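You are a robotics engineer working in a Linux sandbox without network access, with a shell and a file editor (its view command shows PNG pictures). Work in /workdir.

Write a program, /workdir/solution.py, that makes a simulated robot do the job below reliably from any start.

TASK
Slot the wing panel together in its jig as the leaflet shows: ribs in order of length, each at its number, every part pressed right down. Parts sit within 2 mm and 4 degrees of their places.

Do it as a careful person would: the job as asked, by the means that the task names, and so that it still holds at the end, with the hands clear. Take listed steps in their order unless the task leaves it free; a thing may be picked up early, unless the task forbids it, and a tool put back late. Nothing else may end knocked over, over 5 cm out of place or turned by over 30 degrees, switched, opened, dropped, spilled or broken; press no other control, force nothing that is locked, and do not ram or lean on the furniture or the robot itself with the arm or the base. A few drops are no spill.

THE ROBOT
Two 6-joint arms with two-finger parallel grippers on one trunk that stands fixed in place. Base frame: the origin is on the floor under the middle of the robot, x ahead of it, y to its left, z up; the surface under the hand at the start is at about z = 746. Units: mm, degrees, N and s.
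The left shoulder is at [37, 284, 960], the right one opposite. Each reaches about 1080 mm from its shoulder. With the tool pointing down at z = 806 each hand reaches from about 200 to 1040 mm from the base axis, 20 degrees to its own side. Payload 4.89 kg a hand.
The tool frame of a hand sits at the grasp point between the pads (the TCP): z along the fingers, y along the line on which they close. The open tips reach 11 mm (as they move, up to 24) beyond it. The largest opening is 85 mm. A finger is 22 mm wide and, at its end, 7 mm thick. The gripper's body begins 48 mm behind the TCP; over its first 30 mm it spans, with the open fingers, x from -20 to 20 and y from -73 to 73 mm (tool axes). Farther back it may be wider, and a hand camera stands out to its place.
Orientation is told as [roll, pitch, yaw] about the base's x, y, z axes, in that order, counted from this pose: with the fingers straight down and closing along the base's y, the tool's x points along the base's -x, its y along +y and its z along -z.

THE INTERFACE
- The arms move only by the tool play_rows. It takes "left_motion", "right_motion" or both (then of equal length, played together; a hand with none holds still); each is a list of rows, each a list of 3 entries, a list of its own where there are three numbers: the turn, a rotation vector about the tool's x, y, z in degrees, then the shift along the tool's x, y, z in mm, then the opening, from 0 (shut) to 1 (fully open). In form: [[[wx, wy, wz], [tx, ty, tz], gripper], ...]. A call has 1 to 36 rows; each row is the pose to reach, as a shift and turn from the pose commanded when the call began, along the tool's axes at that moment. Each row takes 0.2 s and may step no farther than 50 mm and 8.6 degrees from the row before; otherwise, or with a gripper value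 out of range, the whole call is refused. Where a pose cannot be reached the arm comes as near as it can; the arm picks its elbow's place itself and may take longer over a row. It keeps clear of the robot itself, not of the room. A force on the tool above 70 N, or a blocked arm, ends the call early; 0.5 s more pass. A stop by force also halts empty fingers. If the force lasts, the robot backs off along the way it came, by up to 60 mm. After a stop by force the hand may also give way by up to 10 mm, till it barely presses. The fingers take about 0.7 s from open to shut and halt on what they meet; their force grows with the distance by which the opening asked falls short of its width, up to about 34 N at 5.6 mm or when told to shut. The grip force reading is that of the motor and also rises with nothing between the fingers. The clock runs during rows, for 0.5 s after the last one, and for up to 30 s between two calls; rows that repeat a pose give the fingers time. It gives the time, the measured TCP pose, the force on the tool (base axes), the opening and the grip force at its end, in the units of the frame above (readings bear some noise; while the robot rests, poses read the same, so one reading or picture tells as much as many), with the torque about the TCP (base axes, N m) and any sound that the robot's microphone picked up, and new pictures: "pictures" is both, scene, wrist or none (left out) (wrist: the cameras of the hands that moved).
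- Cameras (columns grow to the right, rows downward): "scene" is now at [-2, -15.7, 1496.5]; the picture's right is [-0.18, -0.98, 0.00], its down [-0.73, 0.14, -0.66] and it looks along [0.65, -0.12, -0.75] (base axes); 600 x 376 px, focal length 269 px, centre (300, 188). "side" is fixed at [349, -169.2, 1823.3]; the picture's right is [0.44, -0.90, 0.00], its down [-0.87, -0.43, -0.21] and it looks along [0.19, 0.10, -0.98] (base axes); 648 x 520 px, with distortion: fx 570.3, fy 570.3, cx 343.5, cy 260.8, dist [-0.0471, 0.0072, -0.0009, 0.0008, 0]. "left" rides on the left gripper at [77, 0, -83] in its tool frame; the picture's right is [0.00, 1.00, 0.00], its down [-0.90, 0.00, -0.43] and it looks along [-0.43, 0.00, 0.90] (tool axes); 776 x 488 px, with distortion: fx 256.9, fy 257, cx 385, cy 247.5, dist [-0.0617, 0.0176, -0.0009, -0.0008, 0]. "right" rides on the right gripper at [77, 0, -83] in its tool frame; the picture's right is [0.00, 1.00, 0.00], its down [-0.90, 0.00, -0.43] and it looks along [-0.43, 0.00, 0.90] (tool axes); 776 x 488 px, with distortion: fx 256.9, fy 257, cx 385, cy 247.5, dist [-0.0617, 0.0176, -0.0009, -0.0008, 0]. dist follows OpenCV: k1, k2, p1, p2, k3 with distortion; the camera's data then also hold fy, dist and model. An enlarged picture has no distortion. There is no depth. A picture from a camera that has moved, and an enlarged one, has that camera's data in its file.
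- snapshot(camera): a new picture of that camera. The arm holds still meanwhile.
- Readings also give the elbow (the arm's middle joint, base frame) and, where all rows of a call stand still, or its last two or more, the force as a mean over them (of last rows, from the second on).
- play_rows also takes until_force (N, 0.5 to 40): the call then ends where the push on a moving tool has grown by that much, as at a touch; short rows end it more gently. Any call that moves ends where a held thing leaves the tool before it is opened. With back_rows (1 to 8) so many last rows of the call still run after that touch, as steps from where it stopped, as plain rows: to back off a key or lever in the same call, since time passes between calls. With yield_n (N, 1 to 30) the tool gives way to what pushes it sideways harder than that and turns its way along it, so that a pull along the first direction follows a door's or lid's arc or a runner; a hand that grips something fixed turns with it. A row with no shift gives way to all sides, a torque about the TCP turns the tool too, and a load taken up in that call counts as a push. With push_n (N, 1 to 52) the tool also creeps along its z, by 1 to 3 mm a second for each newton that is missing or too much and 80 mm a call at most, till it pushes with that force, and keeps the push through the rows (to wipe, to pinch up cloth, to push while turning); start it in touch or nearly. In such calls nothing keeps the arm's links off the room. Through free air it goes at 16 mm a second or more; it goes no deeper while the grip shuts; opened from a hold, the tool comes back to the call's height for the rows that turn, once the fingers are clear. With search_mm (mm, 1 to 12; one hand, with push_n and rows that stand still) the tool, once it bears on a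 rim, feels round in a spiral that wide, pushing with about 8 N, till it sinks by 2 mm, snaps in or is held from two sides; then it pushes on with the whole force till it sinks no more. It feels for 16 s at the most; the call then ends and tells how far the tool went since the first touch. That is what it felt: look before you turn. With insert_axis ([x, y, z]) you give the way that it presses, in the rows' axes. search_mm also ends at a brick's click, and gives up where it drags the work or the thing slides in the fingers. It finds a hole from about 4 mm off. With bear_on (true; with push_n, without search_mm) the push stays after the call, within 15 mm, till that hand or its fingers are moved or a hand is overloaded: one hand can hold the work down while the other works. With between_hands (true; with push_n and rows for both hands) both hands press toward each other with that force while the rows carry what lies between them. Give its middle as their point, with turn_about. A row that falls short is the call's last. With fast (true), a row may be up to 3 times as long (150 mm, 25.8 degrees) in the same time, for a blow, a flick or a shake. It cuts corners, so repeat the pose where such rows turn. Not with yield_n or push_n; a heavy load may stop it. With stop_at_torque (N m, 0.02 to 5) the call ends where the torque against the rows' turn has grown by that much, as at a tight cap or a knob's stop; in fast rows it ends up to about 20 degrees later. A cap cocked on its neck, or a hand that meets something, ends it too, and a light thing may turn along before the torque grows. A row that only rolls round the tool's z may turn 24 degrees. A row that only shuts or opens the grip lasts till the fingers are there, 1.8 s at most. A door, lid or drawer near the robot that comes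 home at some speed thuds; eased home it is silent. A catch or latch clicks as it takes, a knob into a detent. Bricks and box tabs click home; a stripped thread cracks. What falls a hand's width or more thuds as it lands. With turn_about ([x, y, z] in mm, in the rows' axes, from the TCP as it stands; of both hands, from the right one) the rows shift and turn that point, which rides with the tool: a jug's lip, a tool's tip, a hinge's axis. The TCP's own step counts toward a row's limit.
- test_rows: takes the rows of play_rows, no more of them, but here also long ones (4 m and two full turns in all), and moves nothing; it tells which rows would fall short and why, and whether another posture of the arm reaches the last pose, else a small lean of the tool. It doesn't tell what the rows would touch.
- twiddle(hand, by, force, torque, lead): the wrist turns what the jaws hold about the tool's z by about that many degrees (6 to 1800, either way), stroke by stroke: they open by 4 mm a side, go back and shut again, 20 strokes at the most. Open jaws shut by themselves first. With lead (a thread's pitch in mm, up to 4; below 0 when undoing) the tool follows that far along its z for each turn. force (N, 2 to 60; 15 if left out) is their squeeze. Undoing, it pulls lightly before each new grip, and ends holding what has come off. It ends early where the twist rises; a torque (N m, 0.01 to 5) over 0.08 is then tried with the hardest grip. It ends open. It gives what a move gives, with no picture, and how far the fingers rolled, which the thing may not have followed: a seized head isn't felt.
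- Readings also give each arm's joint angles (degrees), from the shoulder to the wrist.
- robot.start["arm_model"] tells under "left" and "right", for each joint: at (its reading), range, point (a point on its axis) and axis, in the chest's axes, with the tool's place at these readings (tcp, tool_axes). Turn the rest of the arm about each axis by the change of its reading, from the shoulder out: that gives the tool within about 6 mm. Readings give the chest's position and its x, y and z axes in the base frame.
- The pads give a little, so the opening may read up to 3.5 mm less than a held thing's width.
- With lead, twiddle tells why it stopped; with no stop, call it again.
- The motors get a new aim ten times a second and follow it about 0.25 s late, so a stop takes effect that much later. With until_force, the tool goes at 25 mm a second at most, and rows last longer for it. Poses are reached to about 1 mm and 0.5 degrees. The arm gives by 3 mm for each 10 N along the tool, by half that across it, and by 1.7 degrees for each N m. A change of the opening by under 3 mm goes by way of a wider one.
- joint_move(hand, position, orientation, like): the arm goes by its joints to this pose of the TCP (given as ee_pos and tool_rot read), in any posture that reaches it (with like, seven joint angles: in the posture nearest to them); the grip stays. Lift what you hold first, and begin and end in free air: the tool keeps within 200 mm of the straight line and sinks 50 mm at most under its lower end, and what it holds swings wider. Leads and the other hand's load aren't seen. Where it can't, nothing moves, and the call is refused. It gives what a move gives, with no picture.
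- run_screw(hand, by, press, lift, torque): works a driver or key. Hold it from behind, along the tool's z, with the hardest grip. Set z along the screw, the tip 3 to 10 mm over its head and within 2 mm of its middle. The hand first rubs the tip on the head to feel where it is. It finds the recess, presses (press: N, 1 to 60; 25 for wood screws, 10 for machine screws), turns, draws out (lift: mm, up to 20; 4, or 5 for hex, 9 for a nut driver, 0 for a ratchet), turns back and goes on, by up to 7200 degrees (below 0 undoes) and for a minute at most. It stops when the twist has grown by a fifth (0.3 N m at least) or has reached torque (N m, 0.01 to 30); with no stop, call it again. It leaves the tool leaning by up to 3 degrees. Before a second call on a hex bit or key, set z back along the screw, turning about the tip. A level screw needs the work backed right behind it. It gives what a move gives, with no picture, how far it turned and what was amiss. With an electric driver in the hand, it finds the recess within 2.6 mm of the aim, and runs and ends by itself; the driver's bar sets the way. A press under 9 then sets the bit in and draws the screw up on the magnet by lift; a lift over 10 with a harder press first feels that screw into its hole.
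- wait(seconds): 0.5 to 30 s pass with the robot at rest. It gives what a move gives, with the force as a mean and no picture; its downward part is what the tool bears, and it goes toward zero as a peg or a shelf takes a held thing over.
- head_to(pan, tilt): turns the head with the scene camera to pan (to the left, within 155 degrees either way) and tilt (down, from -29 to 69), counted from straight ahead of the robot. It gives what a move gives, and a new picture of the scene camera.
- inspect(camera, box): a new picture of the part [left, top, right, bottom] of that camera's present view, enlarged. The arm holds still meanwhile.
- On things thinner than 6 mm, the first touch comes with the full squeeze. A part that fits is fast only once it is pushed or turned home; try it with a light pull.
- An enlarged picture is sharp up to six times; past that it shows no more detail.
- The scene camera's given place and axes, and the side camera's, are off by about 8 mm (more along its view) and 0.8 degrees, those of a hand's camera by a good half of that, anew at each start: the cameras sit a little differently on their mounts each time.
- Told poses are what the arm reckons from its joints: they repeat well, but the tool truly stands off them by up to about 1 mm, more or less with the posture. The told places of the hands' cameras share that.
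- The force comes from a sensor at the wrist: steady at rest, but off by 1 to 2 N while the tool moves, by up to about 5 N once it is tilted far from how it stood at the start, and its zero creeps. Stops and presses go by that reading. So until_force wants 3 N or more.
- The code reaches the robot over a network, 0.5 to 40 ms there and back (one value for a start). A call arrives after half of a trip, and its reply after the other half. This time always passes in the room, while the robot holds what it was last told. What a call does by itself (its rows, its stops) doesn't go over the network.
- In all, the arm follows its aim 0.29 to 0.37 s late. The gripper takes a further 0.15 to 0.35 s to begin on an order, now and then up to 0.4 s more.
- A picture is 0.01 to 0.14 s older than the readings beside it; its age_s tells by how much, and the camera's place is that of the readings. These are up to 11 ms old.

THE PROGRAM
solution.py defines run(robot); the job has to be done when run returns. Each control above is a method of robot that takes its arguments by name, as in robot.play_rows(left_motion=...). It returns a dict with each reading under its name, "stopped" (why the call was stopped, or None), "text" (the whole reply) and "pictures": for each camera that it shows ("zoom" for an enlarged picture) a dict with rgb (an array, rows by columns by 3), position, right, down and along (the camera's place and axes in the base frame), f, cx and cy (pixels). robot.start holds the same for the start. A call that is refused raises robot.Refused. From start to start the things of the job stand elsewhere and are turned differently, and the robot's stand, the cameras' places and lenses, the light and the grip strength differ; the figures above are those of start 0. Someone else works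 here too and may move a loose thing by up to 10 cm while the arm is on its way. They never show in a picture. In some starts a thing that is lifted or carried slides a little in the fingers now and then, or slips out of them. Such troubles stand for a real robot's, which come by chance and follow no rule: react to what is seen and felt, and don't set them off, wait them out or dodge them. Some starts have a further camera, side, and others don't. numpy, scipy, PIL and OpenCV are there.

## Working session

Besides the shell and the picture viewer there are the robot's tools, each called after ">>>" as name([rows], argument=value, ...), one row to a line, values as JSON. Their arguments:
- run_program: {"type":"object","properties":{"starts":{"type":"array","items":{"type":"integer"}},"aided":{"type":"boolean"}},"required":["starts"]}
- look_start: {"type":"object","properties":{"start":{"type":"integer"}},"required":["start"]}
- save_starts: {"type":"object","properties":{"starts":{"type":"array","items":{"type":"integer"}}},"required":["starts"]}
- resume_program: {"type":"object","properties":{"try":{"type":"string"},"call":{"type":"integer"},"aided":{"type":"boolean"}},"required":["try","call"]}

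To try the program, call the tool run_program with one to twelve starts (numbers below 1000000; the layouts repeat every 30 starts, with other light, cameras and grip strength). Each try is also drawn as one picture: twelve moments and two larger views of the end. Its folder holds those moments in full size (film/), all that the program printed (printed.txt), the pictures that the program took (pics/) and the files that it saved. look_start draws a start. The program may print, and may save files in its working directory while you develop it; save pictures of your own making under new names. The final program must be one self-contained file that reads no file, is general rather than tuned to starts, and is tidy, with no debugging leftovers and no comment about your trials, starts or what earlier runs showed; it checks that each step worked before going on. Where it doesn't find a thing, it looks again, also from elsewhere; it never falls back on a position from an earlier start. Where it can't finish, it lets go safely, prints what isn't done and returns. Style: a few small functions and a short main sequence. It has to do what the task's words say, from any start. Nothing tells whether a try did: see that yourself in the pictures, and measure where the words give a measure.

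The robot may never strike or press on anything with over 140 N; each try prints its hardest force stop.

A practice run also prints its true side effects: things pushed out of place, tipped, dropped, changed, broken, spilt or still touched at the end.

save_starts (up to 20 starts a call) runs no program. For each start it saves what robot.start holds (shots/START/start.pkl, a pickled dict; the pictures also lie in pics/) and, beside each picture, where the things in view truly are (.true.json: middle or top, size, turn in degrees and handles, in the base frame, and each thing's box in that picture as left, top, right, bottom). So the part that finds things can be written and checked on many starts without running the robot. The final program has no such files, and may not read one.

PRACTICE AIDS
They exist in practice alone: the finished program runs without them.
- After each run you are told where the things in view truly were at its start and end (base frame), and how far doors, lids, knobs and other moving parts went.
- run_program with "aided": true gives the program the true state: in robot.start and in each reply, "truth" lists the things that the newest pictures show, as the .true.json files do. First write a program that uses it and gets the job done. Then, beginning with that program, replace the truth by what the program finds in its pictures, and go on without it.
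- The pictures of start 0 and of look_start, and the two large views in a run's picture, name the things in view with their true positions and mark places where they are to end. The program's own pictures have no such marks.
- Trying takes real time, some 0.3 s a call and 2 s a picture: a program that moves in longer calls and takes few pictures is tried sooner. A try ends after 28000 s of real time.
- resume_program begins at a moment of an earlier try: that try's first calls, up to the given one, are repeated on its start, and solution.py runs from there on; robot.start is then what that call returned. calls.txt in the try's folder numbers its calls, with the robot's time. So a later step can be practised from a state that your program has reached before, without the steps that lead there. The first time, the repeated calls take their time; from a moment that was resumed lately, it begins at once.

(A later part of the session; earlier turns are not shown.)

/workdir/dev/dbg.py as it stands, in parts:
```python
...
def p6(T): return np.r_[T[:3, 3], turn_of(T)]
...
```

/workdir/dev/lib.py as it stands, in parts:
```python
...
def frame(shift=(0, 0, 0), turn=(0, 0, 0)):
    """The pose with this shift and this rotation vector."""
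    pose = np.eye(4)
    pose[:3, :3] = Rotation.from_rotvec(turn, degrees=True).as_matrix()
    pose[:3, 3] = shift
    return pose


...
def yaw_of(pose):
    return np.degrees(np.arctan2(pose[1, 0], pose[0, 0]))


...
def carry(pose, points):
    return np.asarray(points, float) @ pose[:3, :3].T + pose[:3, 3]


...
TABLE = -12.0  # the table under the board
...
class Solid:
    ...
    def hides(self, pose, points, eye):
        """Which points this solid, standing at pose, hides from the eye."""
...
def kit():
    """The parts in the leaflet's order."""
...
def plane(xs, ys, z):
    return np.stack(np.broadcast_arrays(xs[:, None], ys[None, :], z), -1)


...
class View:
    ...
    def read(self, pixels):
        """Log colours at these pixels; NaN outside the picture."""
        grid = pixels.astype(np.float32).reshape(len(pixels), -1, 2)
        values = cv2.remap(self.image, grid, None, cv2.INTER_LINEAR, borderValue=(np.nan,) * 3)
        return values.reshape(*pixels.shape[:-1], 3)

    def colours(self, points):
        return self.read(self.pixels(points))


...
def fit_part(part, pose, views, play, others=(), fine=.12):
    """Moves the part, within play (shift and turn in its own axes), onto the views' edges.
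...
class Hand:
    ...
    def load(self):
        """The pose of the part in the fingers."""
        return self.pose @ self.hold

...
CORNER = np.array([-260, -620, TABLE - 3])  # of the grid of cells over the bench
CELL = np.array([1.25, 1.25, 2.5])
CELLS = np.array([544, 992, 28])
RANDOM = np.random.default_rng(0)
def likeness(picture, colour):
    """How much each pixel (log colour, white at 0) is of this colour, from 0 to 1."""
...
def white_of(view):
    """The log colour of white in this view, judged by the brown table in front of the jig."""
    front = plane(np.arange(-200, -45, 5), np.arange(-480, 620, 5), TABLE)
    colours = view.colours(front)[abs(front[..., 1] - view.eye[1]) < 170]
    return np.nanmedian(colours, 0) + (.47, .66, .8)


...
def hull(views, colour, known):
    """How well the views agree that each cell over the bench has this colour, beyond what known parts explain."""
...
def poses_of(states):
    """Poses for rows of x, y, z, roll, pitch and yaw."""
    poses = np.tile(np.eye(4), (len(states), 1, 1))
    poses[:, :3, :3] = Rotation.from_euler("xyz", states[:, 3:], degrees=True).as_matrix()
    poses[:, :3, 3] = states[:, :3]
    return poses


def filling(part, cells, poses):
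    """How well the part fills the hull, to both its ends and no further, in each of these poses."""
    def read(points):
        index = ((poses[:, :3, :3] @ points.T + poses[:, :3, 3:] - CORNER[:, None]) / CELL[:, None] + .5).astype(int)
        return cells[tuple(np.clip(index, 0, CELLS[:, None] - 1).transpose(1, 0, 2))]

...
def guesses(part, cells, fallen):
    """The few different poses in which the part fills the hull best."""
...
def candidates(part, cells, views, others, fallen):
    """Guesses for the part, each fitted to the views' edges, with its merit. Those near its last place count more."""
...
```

View /workdir/pics/s.png

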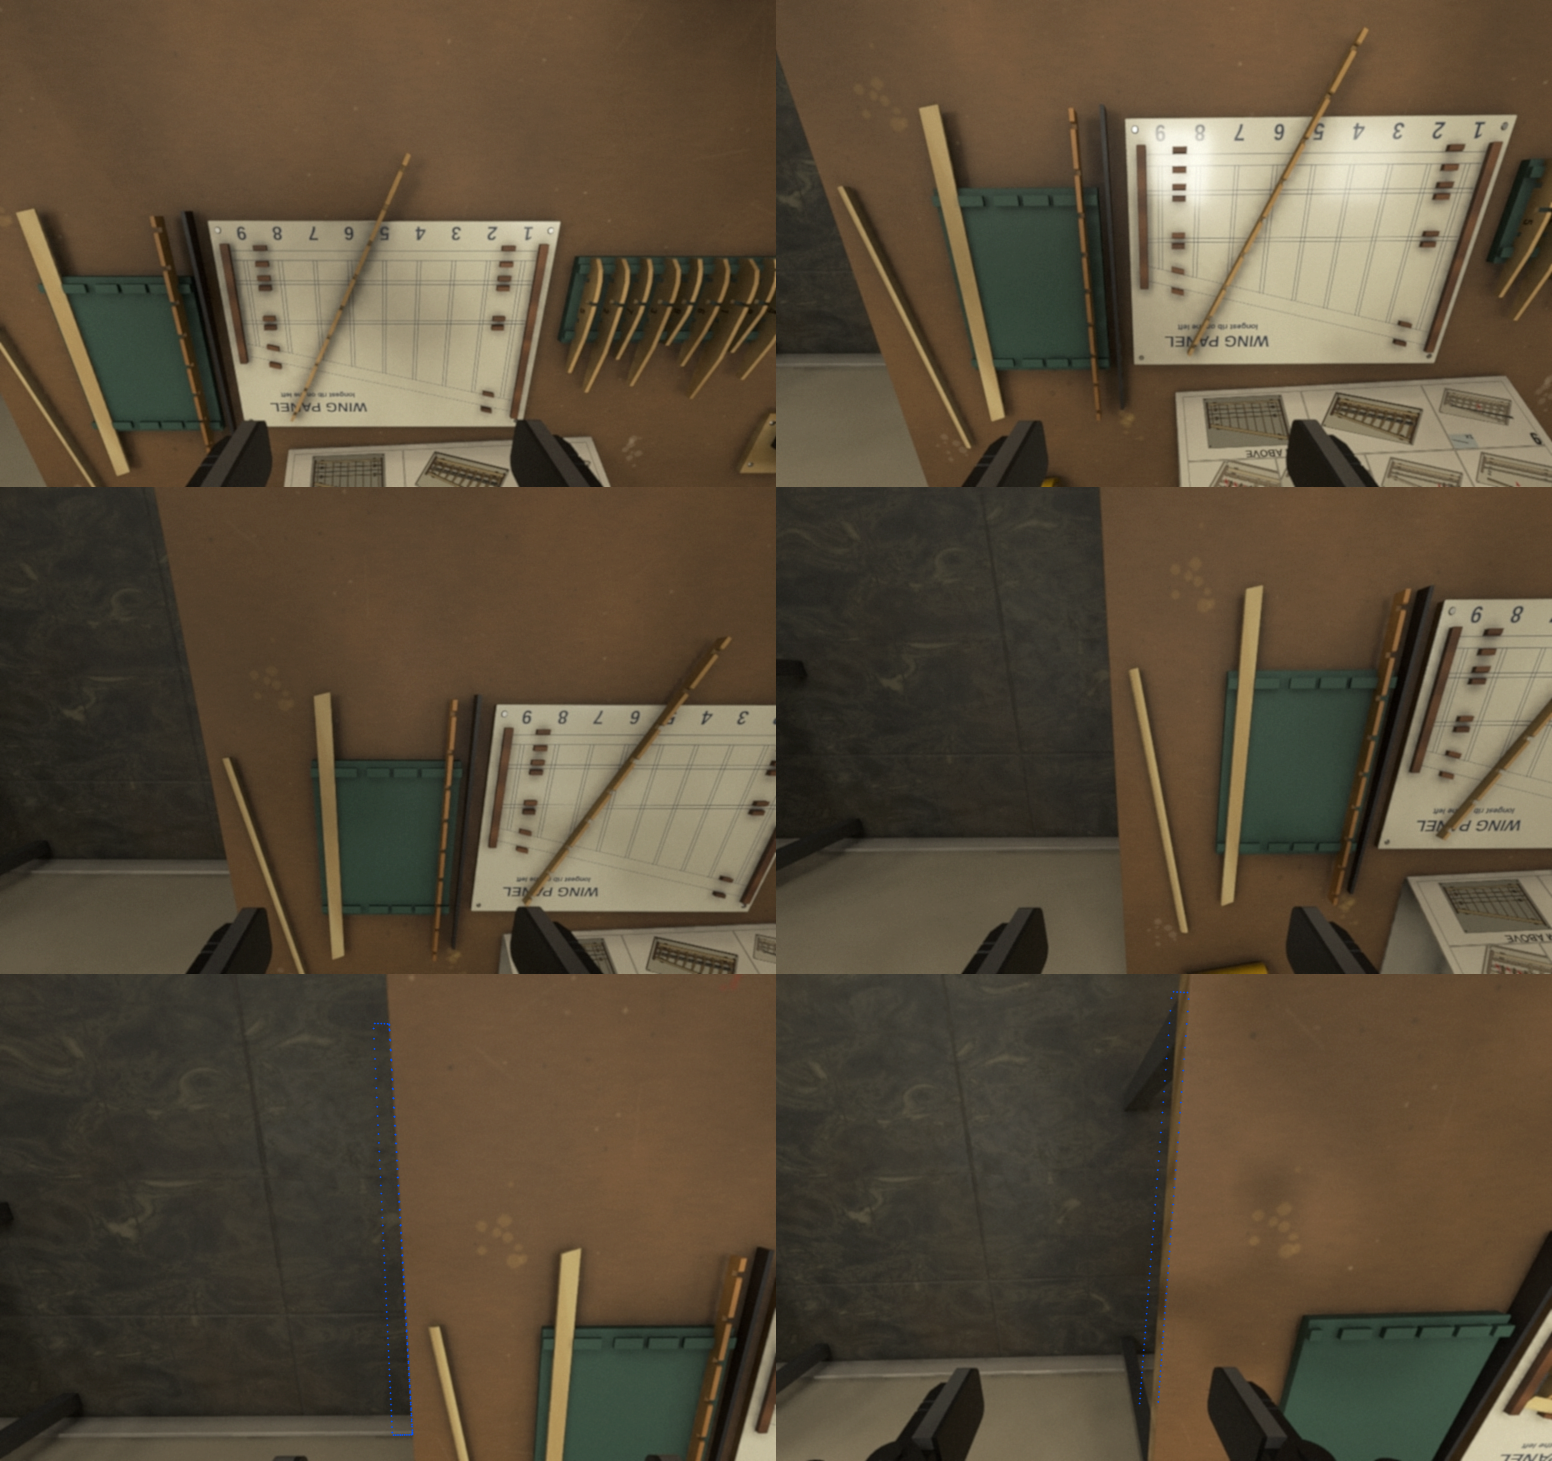

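```bash
cd /workdir/dev; cat prep.py; cat > t27.py <<'E'
exec(open('/workdir/dev/lib.py').read()); exec(open('/workdir/dev/dbg.py').read())
import sys
L=[e for e in load('/workdir/runs/042_start237') if e['tag']=='survey']
for e in L[:2]:
    K={p.name:p for p in kit()}; p=K['top spar']; T=e['truth']; views=e['views']
    known=[(K[n],T[n][0]) for n in T if n!='top spar']
    cells=hull(views,'black',known)
    print(len(views),'true fill',filling(p,cells,T[p.name][0][None]), fit_part(p,T[p.name][0],views,(5,2,0,0,0,.6),known,fine=.4)[1:])
    for fallen in (False,True):
        for m,_,pose in candidates(p,cells,views,known,fallen): print(fallen,'%.2f'%m,p6(pose),filling(p,cells,pose[None]))
    for v in views[:4]:
        c=v.colours(carry(T[p.name][0],p.inside))-white_of(v); print(np.nanpercentile(np.c_[c[:,1],c[:,0]-c[:,1],c[:,1]-c[:,2]],[10,50,90],axis=0).T.round(2).tolist(), np.nanmean(likeness(c[None],'black')))
xs,ys=(start+step*np.arange(count) for start,step,count in zip(CORNER[:2],CELL,CELLS))
ims=[likeness(cv2.GaussianBlur(v.colours(plane(xs,ys,0)),(3,3),.6)-white_of(v),'black')[:,:500] for v in L[0]['views'][:4]]+[cells.max(2)[:,:500],cells[:,:500,4]]
cv2.imwrite('/workdir/pics/s.png',np.nan_to_num(np.vstack([np.hstack(ims[:3]),np.hstack(ims[3:])]))*255)
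E
OMP_NUM_THREADS=1 python t27.py
```

```text
# prep.py RUNGLOB: calibrates x3 runs offline and stores calibrated survey views + truth in dev/sv/START.pkl
exec(open('/workdir/dev/lib.py').read()); exec(open('/workdir/dev/dbg.py').read())
import glob,sys,os
from multiprocessing import Pool
def one(run):
    L=load(run); H={}; txt=''
    for side in ('right','left'):
        E=[e for e in L if e['tag']=='cal '+side]; views=[e['views'][1] for e in E]
        fits=[fit_plan(views,*fit_plan(views[:1],E[0]['jig']@flat(y=y),np.eye(4))[:2]) for y in (-38,-19,0,19,38)]
        j,m,s=max(fits,key=lambda f:f[2]); v=views[0]; v.pose=inv(j)@v.told@m
        H[side]=dict(jig=j,mount=m,rough=E[0]['jig'],f=E[0]['views'][0].focal[0],white=np.nanmedian(v.colours(plane(np.arange(0,200,5),np.arange(-150,150,5),0)),(0,1)))
        txt+=' %s %s'%((j[:3,3]%[50,50,750]).round(1),np.array([f[2] for f in fits]))
    V=L[-1]['views']
    for v in V:
        side=min(H,key=lambda k:norm(v.told[:2,3]-(60,420 if k=='left' else -420))); h=H[side]
        v.pose=inv(h['jig'])@v.told@h['mount']; v.white=h['white']; v.side=side
        v.blinds=[(a,inv(h['jig'])@h['rough']@b) for a,b in v.blinds]
    VIEWS.clear(); keep('survey',V,truth=true_parts(L[-1]['truth'],H['right']['jig']))
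    d='/workdir/dev/sv/'+run.split('start')[-1]; os.makedirs(d,exist_ok=True); pickle.dump(VIEWS,open(d+'/views.pkl','wb'))
    return run[-3:]+txt
if __name__=='__main__':
    for t in Pool(2).map(one,sorted(glob.glob(sys.argv[1]))): print(t)
7 true fill [0.2] (np.float64(0.6511335012594458), np.float64(0.42129032258064514))
False 0.86 [ -39.2  -612.79  -12.      0.      0.     -0.55] [0.45]
False 0.65 [ -5.04 274.23 -12.     0.     0.    89.6 ] [0.5]
False 0.85 [   2.99 -613.25  -12.      0.      0.     -0.3 ] [0.25]
False 0.58 [ -1.59 274.2  -12.     0.     0.   -89.91] [0.12]
False 0.93 [  46.54 -609.42  -12.      0.      0.     -0.68] [0.34]
False 0.83 [  49.53 -608.73  -12.     -0.     -0.   -178.61] [0.23]
False 0.84 [ -47.13 -612.82  -12.      0.      0.    179.69] [0.46]
False 0.70 [  72.78 -610.39  -12.     -0.     -0.   -179.3 ] [0.35]
False 0.83 [   2.21 -612.06  -12.     -0.     -0.   -179.41] [0.28]
True 1.12 [ 108.17 -204.66  -15.77   -0.27  116.31 -136.91] [-0.03]
True 0.66 [  98.34 -218.23   -4.42    1.38 -163.33  -72.  ] [0.28]
True 1.21 [ -46.85 -596.4   -18.14   -1.67 -100.53  147.49] [0.02]
True 0.72 [  97.26 -218.13   -4.29 -129.28   -0.29   -1.73] [0.33]
True 1.07 [  55.77 -596.31  -16.59   -1.75 -112.42  138.56] [0.07]
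True 1.20 [ 117.35 -204.49  -15.78   -0.16  115.   -137.86] [-0.02]
True 1.10 [  -2.6  -595.75  -16.13   -1.75 -109.41  141.06] [0.13]
True 1.12 [ 100.3  -201.79   -5.87  -77.56    0.39   -1.7 ] [0.31]
True 0.94 [  10.21 -612.14  -10.15    0.3   152.77   94.69] [0.21]
[[-2.16, -1.62, -1.05], [0.0, 0.07, 0.21], [-0.08, 0.01, 0.14]] 1.0
[[-1.43, -1.33, -1.04], [-0.01, 0.02, 0.08], [-0.09, -0.05, 0.01]] 0.9988826350161903
[[-1.54, -1.38, -1.06], [0.02, 0.08, 0.15], [-0.08, 0.01, 0.11]] 0.9566712149402552
[[-2.26, -1.97, -1.22], [-0.0, 0.15, 0.21], [-0.09, 0.04, 0.13]] 0.9888031390675328
7 true fill [0.29] (np.float64(0.6340694006309149), np.float64(0.5178497301784972))
False 0.80 [ -2.5  273.57 -12.    -0.    -0.   -90.32] [0.09]
False 0.71 [  -2.32 -609.72  -12.      0.      0.     -0.43] [0.5]
False 0.79 [ -2.43 273.78 -12.     0.     0.    89.83] [0.19]
False 0.69 [   0.58 -610.8   -12.     -0.     -0.   -179.61] [0.39]
False 0.73 [ -3.19 246.89 -12.    -0.    -0.   -91.02] [0.02]
False 1.08 [ -2.48 420.23 -12.     0.     0.    90.64] [-0.01]
False 0.51 [ -6.07 349.36 -12.    -0.    -0.   -90.41] [0.37]
False 0.57 [  18.06 -191.8   -12.      0.      0.     89.53] [0.41]
False 0.73 [ 142.78 -608.83    0.      0.      0.      0.98] [0.33]
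True 0.93 [  -1.08 -611.47   -9.22 -101.28   -0.03   -2.11] [0.27]
True 1.00 [ -10.15 -598.63  -19.59   -0.28  -99.55  148.96] [0.04]
True 0.92 [  -1.14 -601.3    -7.06   60.39    0.77    1.  ] [0.38]
True 1.14 [ 103.57 -201.38   -9.93    1.39  -80.27  160.62] [0.26]
True 0.82 [   0.58 -610.83   -4.04   -0.06 -149.57  -98.65] [0.11]
True 1.29 [ 101.81 -199.87   -9.84  -62.44    1.48   -0.37] [0.22]
True 1.23 [ 102.24 -184.76   -3.11   -0.31 -148.37   99.23] [0.07]
True 1.27 [ 101.91 -200.65   -9.76   -0.79  -95.39 -151.93] [0.11]
True 0.39 [  -2.23 -608.89   -2.03 -132.5    -1.05   -1.04] [0.44]
[[-2.0, -1.84, -1.13], [-0.01, 0.13, 0.19], [-0.1, 0.07, 0.14]] 1.0
[[-1.78, -1.32, -1.22], [0.01, 0.05, 0.15], [-0.08, -0.04, 0.15]] 0.9882117572583651
[[-1.35, -1.23, -1.07], [0.01, 0.05, 0.09], [-0.08, -0.04, 0.04]] 1.0
[[-2.06, -1.81, -1.11], [0.01, 0.11, 0.18], [-0.09, 0.04, 0.14]] 1.0[ WARN:0@17.142] global loadsave.cpp:1063 imwrite_ Unsupported depth image for selected encoder is fallbacked to CV_8U.
```

View /workdir/pics/s.png

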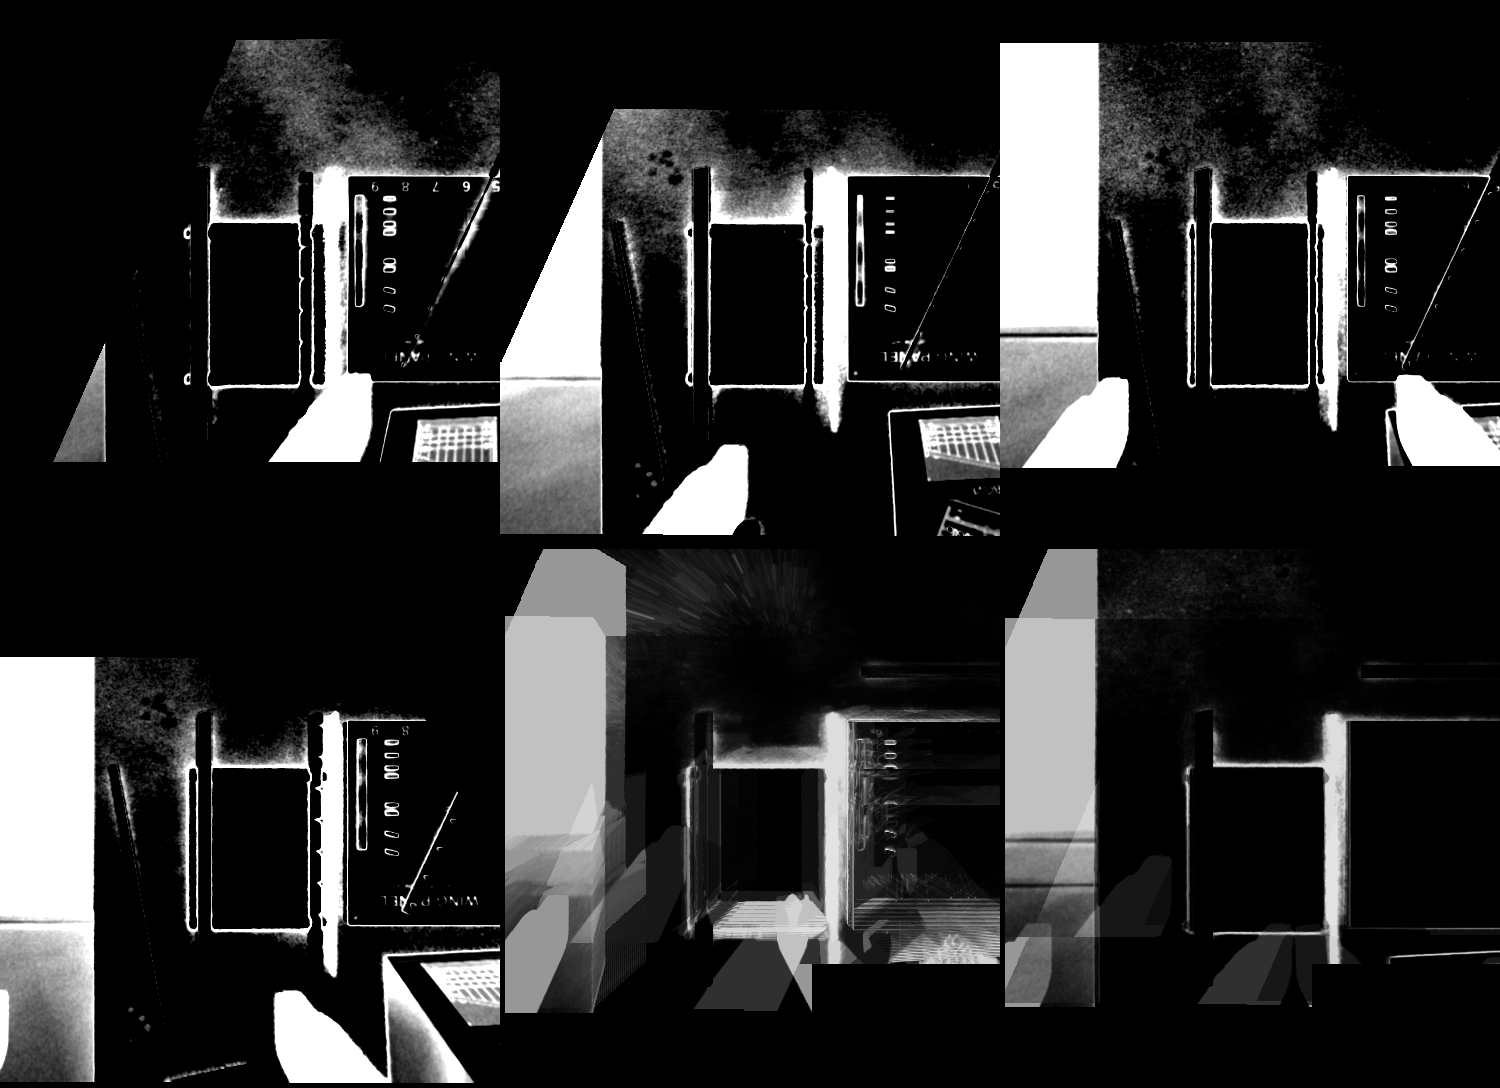

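```bash
cd /workdir/dev; cat > t28.py <<'E'
exec(open('/workdir/dev/lib.py').read()); exec(open('/workdir/dev/dbg.py').read())
import glob
import matplotlib
E
python -c "import matplotlib" ; cat > t28.py <<'E'
exec(open('/workdir/dev/lib.py').read()); exec(open('/workdir/dev/dbg.py').read())
import glob
tiles=[]
for d in sorted(glob.glob('sv/*'))+sorted(glob.glob('../runs/042_*'))[1:5]:
    e=[e for e in load(d) if e['tag']=='survey'][0]; T=e['truth']; K={p.name:p for p in kit()}; p=K['top spar']
    v=e['views'][3]; ys=np.arange(-560,-470,.5); c=v.colours(plane(np.arange(-150,-60,5),ys,TABLE)); edge=ys[np.nanargmax(np.diff(np.nanmean(c[...,0]-c[...,2],0)))]
    im=np.full((300,400,3),255,np.uint8)
    for v in e['views'][:4]:
        w=white_of(v)
        P=plane(np.arange(-60,300,2),np.arange(-490,-186,1),TABLE).reshape(-1,3)
        P=P[(P[:,1]>-222)|(P[:,1]<-392)|(P[:,0]<0)|(P[:,0]>240)]
        ok=np.ones(len(P),bool)
        for s,where in [(K[n],T[n][0]@frame((0,a,0))) for n in T if K[n].long for a in (-2,2)]+v.blinds: ok[ok]=~s.hides(where,P[ok],v.eye)
        S=carry(T[p.name][0],np.c_[np.linspace(-160,160,400),np.zeros(400),RANDOM.uniform(3,10.5,400)+np.linspace(0,8.5,400)])
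        vis=np.ones(len(S),bool)
        for s,where in [(K[n],T[n][0]) for n in T if K[n].long and n!=p.name]+v.blinds: vis[vis]=~s.hides(where,S[vis],v.eye)
        for Q,col in ((P[ok],(0,128,255)),(S[vis],(0,0,0))):
            c=v.colours(Q)-w; c=c[np.isfinite(c[:,0])]; r,g,b=c.T; t=np.maximum(r-g,2*(g-r))+np.maximum(g-b,0)
            im[np.clip((-g*100).astype(int),0,299),np.clip((t*600).astype(int),0,399)]=col
    for t0,col in ((.33,(255,0,0)),(.23,(255,0,0))): cv2.polylines(im,[np.array([[t0*600,40],[t0*600,120],[(t0+.45)*600,300]],np.int32)],False,col)
    cv2.putText(im,d[-3:]+' %.0f'%edge,(5,20),0,.6,(0,0,255),1); cv2.rectangle(im,(0,0),(399,299),(0,0,0)); tiles.append(im)
cv2.imwrite('/workdir/pics/s.png',np.vstack([np.hstack(tiles[i:i+4]) for i in range(0,16,4)]))
E
OMP_NUM_THREADS=1 python t28.py
```

```text
Traceback (most recent call last):
  File "<string>", line 1, in <module>
    import matplotlib
ModuleNotFoundError: No module named 'matplotlib'
```

View /workdir/pics/s.png

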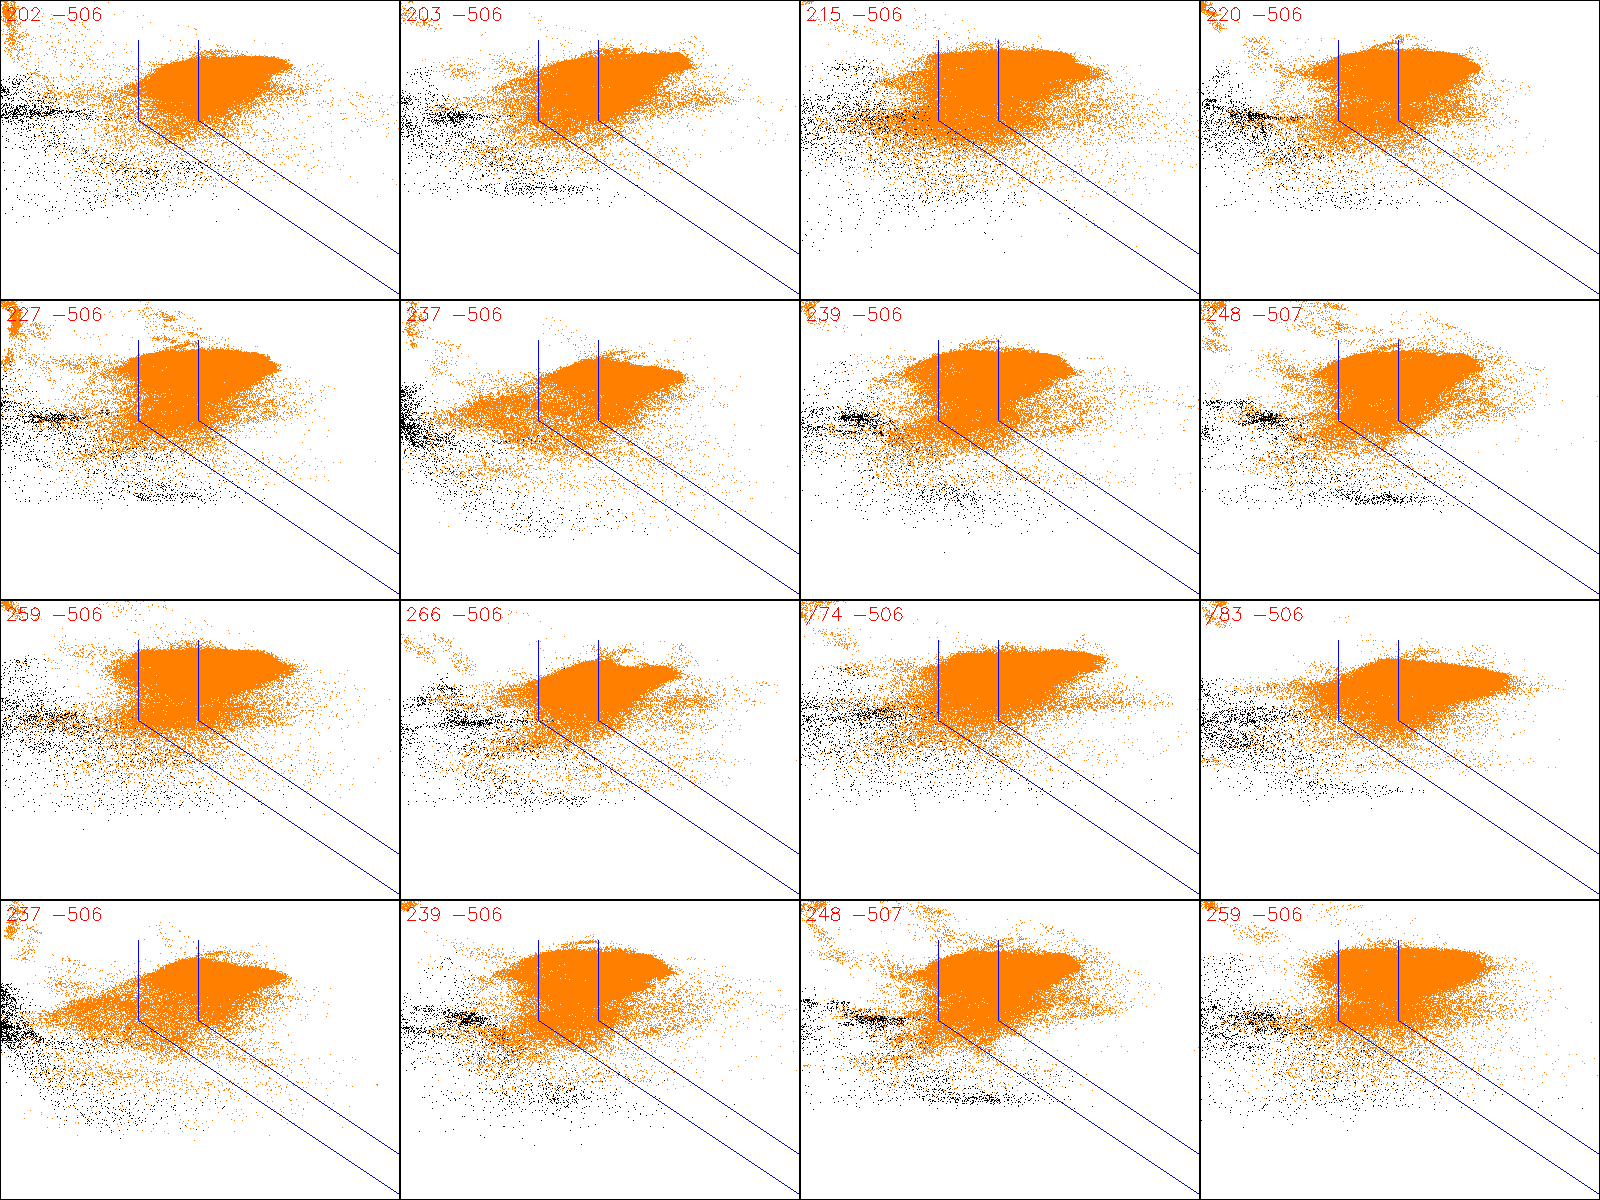

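```bash
cd /workdir/dev; cat > t29.py <<'E'
exec(open('/workdir/dev/lib.py').read()); exec(open('/workdir/dev/dbg.py').read())
import glob
from multiprocessing import Pool
def mk(t0,w,g0,s):
    def likeness(picture,colour):
        red, green, blue = np.moveaxis(picture, 2, 0)
        tint = np.maximum(red - green, 2 * (green - red)) + np.maximum(green - blue, 0) - np.maximum(-green - g0, 0) *s
        return np.clip(np.minimum((-green - .4) / .3, (t0 - tint) / w), 0, 1)
    return likeness
V=[(.33,.1,1.2,.25),(.25,.15,1.3,.4),(.2,.12,1.3,.45),(.2,.2,1.2,.5)]
def one(d):
    global likeness
    out=[]; seen=set()
    try: L=[e for e in load(d) if e['tag']=='survey']
    except Exception as x: return []
    for e in L:
        T=e['truth']; K={p.name:p for p in kit()}; p=K['top spar']
        if p.name not in T or len(e['views'])<7 or e['views'][0].dist[0]!=0: continue
        pose,tilt,_=T[p.name]; key=tuple(pose[:3,3].round(-1))
        if key in seen or tilt>3 or pose[2,3]>5: continue
        seen.add(key); known=[(K[n],T[n][0]) for n in T if n!=p.name and T[n][1]<3]; s='%-14s %s '%(d[-12:],pose[:3,3].round(0))
        for v in V:
            likeness=mk(*v); cells=hull(e['views'],'black',known); cells[:,:int((620-503)/1.25)]=0
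            st=RANDOM.normal(0,1,(200,6))*[2,.7,.7,0,0,.2]+np.r_[pose[:3,3],0,0,yaw_of(pose)]
            G=guesses(p,cells,False); f=[filling(p,cells,g[None])[0] for g in G if norm((g-pose)[:2,3])>40]
            s+='  %.2f/%.2f'%(filling(p,cells,poses_of(st)).max(),max(f,default=0))
        out.append(s)
    return out
if __name__=='__main__':
    for t in Pool(2).imap(one,sorted(glob.glob('sv/*'))+sorted(glob.glob('../runs/042_start237'))+sorted(glob.glob('../runs/0[23]*'))): 
        for l in t: print(l,flush=True)
E
OMP_NUM_THREADS=1 timeout 570 python t29.py
```

```text
sv/202         [ 131. -294.   -0.]   0.91/0.72  0.77/0.66  0.70/0.60  0.63/0.51
sv/203         [ 121. -294.    1.]   0.93/0.74  0.84/0.66  0.72/0.63  0.61/0.49
sv/215         [ 121. -294.   -0.]   0.85/0.70  0.74/0.69  0.65/0.66  0.62/0.45
sv/220         [ 100. -294.    0.]   0.82/0.70  0.70/0.62  0.68/0.60  0.55/0.49
sv/227         [ 120. -294.   -1.]   0.82/0.70  0.70/0.66  0.60/0.61  0.51/0.49
sv/237         [ 116. -205.  -12.]   0.27/0.71  0.57/0.57  0.62/0.50  0.56/0.43
sv/239         [ 120. -293.    1.]   0.87/0.69  0.81/0.66  0.72/0.66  0.64/0.44
sv/248         [ 120. -294.   -1.]   0.84/0.61  0.73/0.57  0.62/0.51  0.58/0.43
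sv/259         [ 123. -294.    0.]   0.80/0.75  0.64/0.65  0.54/0.72  0.49/0.53
sv/266         [ 117. -295.   -0.]   0.82/0.71  0.72/0.73  0.64/0.71  0.57/0.56
sv/74          [ 120. -295.   -1.]   0.84/0.60  0.66/0.55  0.57/0.53  0.49/0.36
sv/83          [ 120. -294.    0.]   0.92/0.64  0.81/0.56  0.75/0.53  0.65/0.46
042_start237   [ 116. -205.  -12.]   0.28/0.69  0.55/0.57  0.61/0.55  0.55/0.47
/020_start10   [ 101. -294.   -0.]   0.82/0.69  0.81/0.56  0.70/0.50  0.63/0.46
/020_start19   [ 121. -294.    0.]   0.94/0.73  0.81/0.64  0.70/0.66  0.63/0.45
/020_start22   [ 131. -294.   -0.]   0.76/0.65  0.80/0.64  0.73/0.57  0.69/0.43
/020_start23   [ 119. -294.    0.]   0.75/0.70  0.73/0.66  0.63/0.61  0.59/0.45
/020_start27   [ 116. -205.  -12.]   0.23/0.68  0.40/0.59  0.48/0.55  0.42/0.38
s/020_start8   [ 120. -294.    0.]   0.78/0.75  0.76/0.63  0.66/0.61  0.61/0.39
s/023_start1   [ 120. -294.    0.]   0.87/0.71  0.66/0.63  0.59/0.62  0.54/0.43
s/023_start1   [-180.    1.  -12.]   0.63/0.71  0.83/0.64  0.78/0.60  0.63/0.00
/024_start14   [ 120. -294.    0.]   0.90/0.69  0.80/0.60  0.72/0.51  0.67/0.39
s/025_start5   [ 118. -294.   -0.]   0.87/0.68  0.74/0.57  0.66/0.53  0.63/0.47
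s/026_start5   [ 118. -294.   -0.]   0.92/0.70  0.80/0.59  0.69/0.52  0.63/0.44
s/027_start5   [ 118. -294.   -0.]   0.92/0.70  0.78/0.57  0.67/0.55  0.63/0.49
s/028_start5   [ 118. -294.   -0.]   0.91/0.65  0.77/0.61  0.66/0.54  0.60/0.47
s/029_start5   [ 118. -294.   -0.]   0.90/0.66  0.81/0.60  0.71/0.53  0.63/0.44
/030_start13   [ 121. -294.    1.]   0.93/0.69  0.81/0.65  0.69/0.60  0.62/0.43
/030_start49   [ 121. -294.   -1.]   1.00/0.63  0.93/0.58  0.85/0.60  0.76/0.50
/031_start34   [ 121. -295.   -1.]   0.83/0.69  0.69/0.69  0.60/0.65  0.58/0.38
/031_start34   [-100.    1.  -13.]   0.50/0.70  0.95/0.00  0.98/0.00  0.80/0.00
/031_start46   [ 121. -295.   -0.]   0.89/0.70  0.84/0.66  0.75/0.63  0.65/0.42
/031_start57   [ 114. -203.  -12.]   0.32/0.64  0.49/0.55  0.53/0.51  0.50/0.41
s/032_start9   [ 121. -293.    0.]   0.78/0.71  0.68/0.68  0.63/0.63  0.61/0.45
/033_start11   [ 121. -294.    0.]   0.89/0.71  0.68/0.64  0.59/0.61  0.48/0.45
/034_start41   [ 121. -293.   -0.]   0.83/0.73  0.74/0.71  0.60/0.67  0.59/0.43
/034_start41   [-148.   20.  -12.]   0.59/0.77  0.77/0.70  0.71/0.67  0.58/0.46
```

```bash
cd /workdir/dev; python - <<'E'
s=open('t29.py').read()
a=s.index('def mk'); b=s.index('def one')
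s=s[:a]+'''def mk(t0,w,g0,s,t1,s1):
    def likeness(picture,colour):
        red, green, blue = np.moveaxis(picture, 2, 0)
        brown = (t0 - (red - blue) + np.maximum(-green - g0, 0) *s)/w
        gr = (t1 - 2*(green-red) - np.maximum(green-blue,0) + np.maximum(-green - 1.2, 0) *s1)/.1
        return np.clip(np.minimum((-green - .4) / .3, np.minimum(brown,gr)), 0, 1)
    return likeness
V=[(.22,.1,1.3,.4,.33,.25),(.2,.1,1.3,.5,.33,.25),(.25,.15,1.4,.5,.33,.1),(.22,.12,1.3,.5,.3,0)]
'''+s[b:]
s=s.replace("sorted(glob.glob('../runs/0[23]*'))","sorted(glob.glob('../runs/020_start27')+glob.glob('../runs/023*')+glob.glob('../runs/03[14]*'))")
open('t29.py','w').write(s)
E
OMP_NUM_THREADS=1 timeout 570 python t29.py
```

```text
sv/202         [ 131. -294.   -0.]   0.82/0.66  0.82/0.63  0.74/0.66  0.73/0.63
sv/203         [ 121. -294.    1.]   0.91/0.63  0.93/0.68  0.86/0.69  0.79/0.69
sv/215         [ 121. -294.   -0.]   0.90/0.70  0.93/0.69  0.85/0.65  0.82/0.65
sv/220         [ 100. -294.    0.]   0.84/0.66  0.83/0.67  0.73/0.65  0.75/0.63
sv/227         [ 120. -294.   -1.]   0.78/0.63  0.79/0.60  0.67/0.62  0.64/0.64
sv/237         [ 116. -205.  -12.]   0.57/0.56  0.60/0.53  0.59/0.59  0.60/0.53
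sv/239         [ 120. -293.    1.]   0.92/0.68  0.93/0.61  0.87/0.69  0.80/0.67
sv/248         [ 120. -294.   -1.]   0.87/0.61  0.84/0.64  0.76/0.54  0.71/0.53
sv/259         [ 123. -294.    0.]   0.73/0.70  0.72/0.71  0.72/0.74  0.59/0.71
sv/266         [ 117. -295.   -0.]   0.85/0.74  0.82/0.64  0.78/0.72  0.67/0.70
sv/74          [ 120. -295.   -1.]   0.85/0.59  0.85/0.58  0.74/0.59  0.72/0.57
sv/83          [ 120. -294.    0.]   0.87/0.61  0.87/0.62  0.86/0.58  0.80/0.49
042_start237   [ 116. -205.  -12.]   0.56/0.57  0.59/0.57  0.56/0.59  0.60/0.57
/020_start27   [ 116. -205.  -12.]   0.40/0.61  0.45/0.53  0.42/0.57  0.46/0.57
s/023_start1   [ 120. -294.    0.]   0.87/0.65  0.87/0.65  0.81/0.63  0.73/0.62
s/023_start1   [-180.    1.  -12.]   0.82/0.65  0.82/0.62  0.80/0.62  0.81/0.62
/031_start34   [ 121. -295.   -1.]   0.87/0.69  0.90/0.66  0.79/0.66  0.72/0.62
/031_start34   [-100.    1.  -13.]   0.99/0.00  1.04/0.00  0.92/0.00  1.03/0.00
/031_start46   [ 121. -295.   -0.]   0.99/0.66  1.00/0.65  0.87/0.67  0.83/0.64
/031_start57   [ 114. -203.  -12.]   0.50/0.54  0.52/0.52  0.52/0.55  0.54/0.52
/034_start41   [ 121. -293.   -0.]   0.85/0.71  0.90/0.68  0.78/0.63  0.74/0.69
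/034_start41   [-148.   20.  -12.]   0.79/0.67  0.74/0.61  0.76/0.69  0.77/0.70
```

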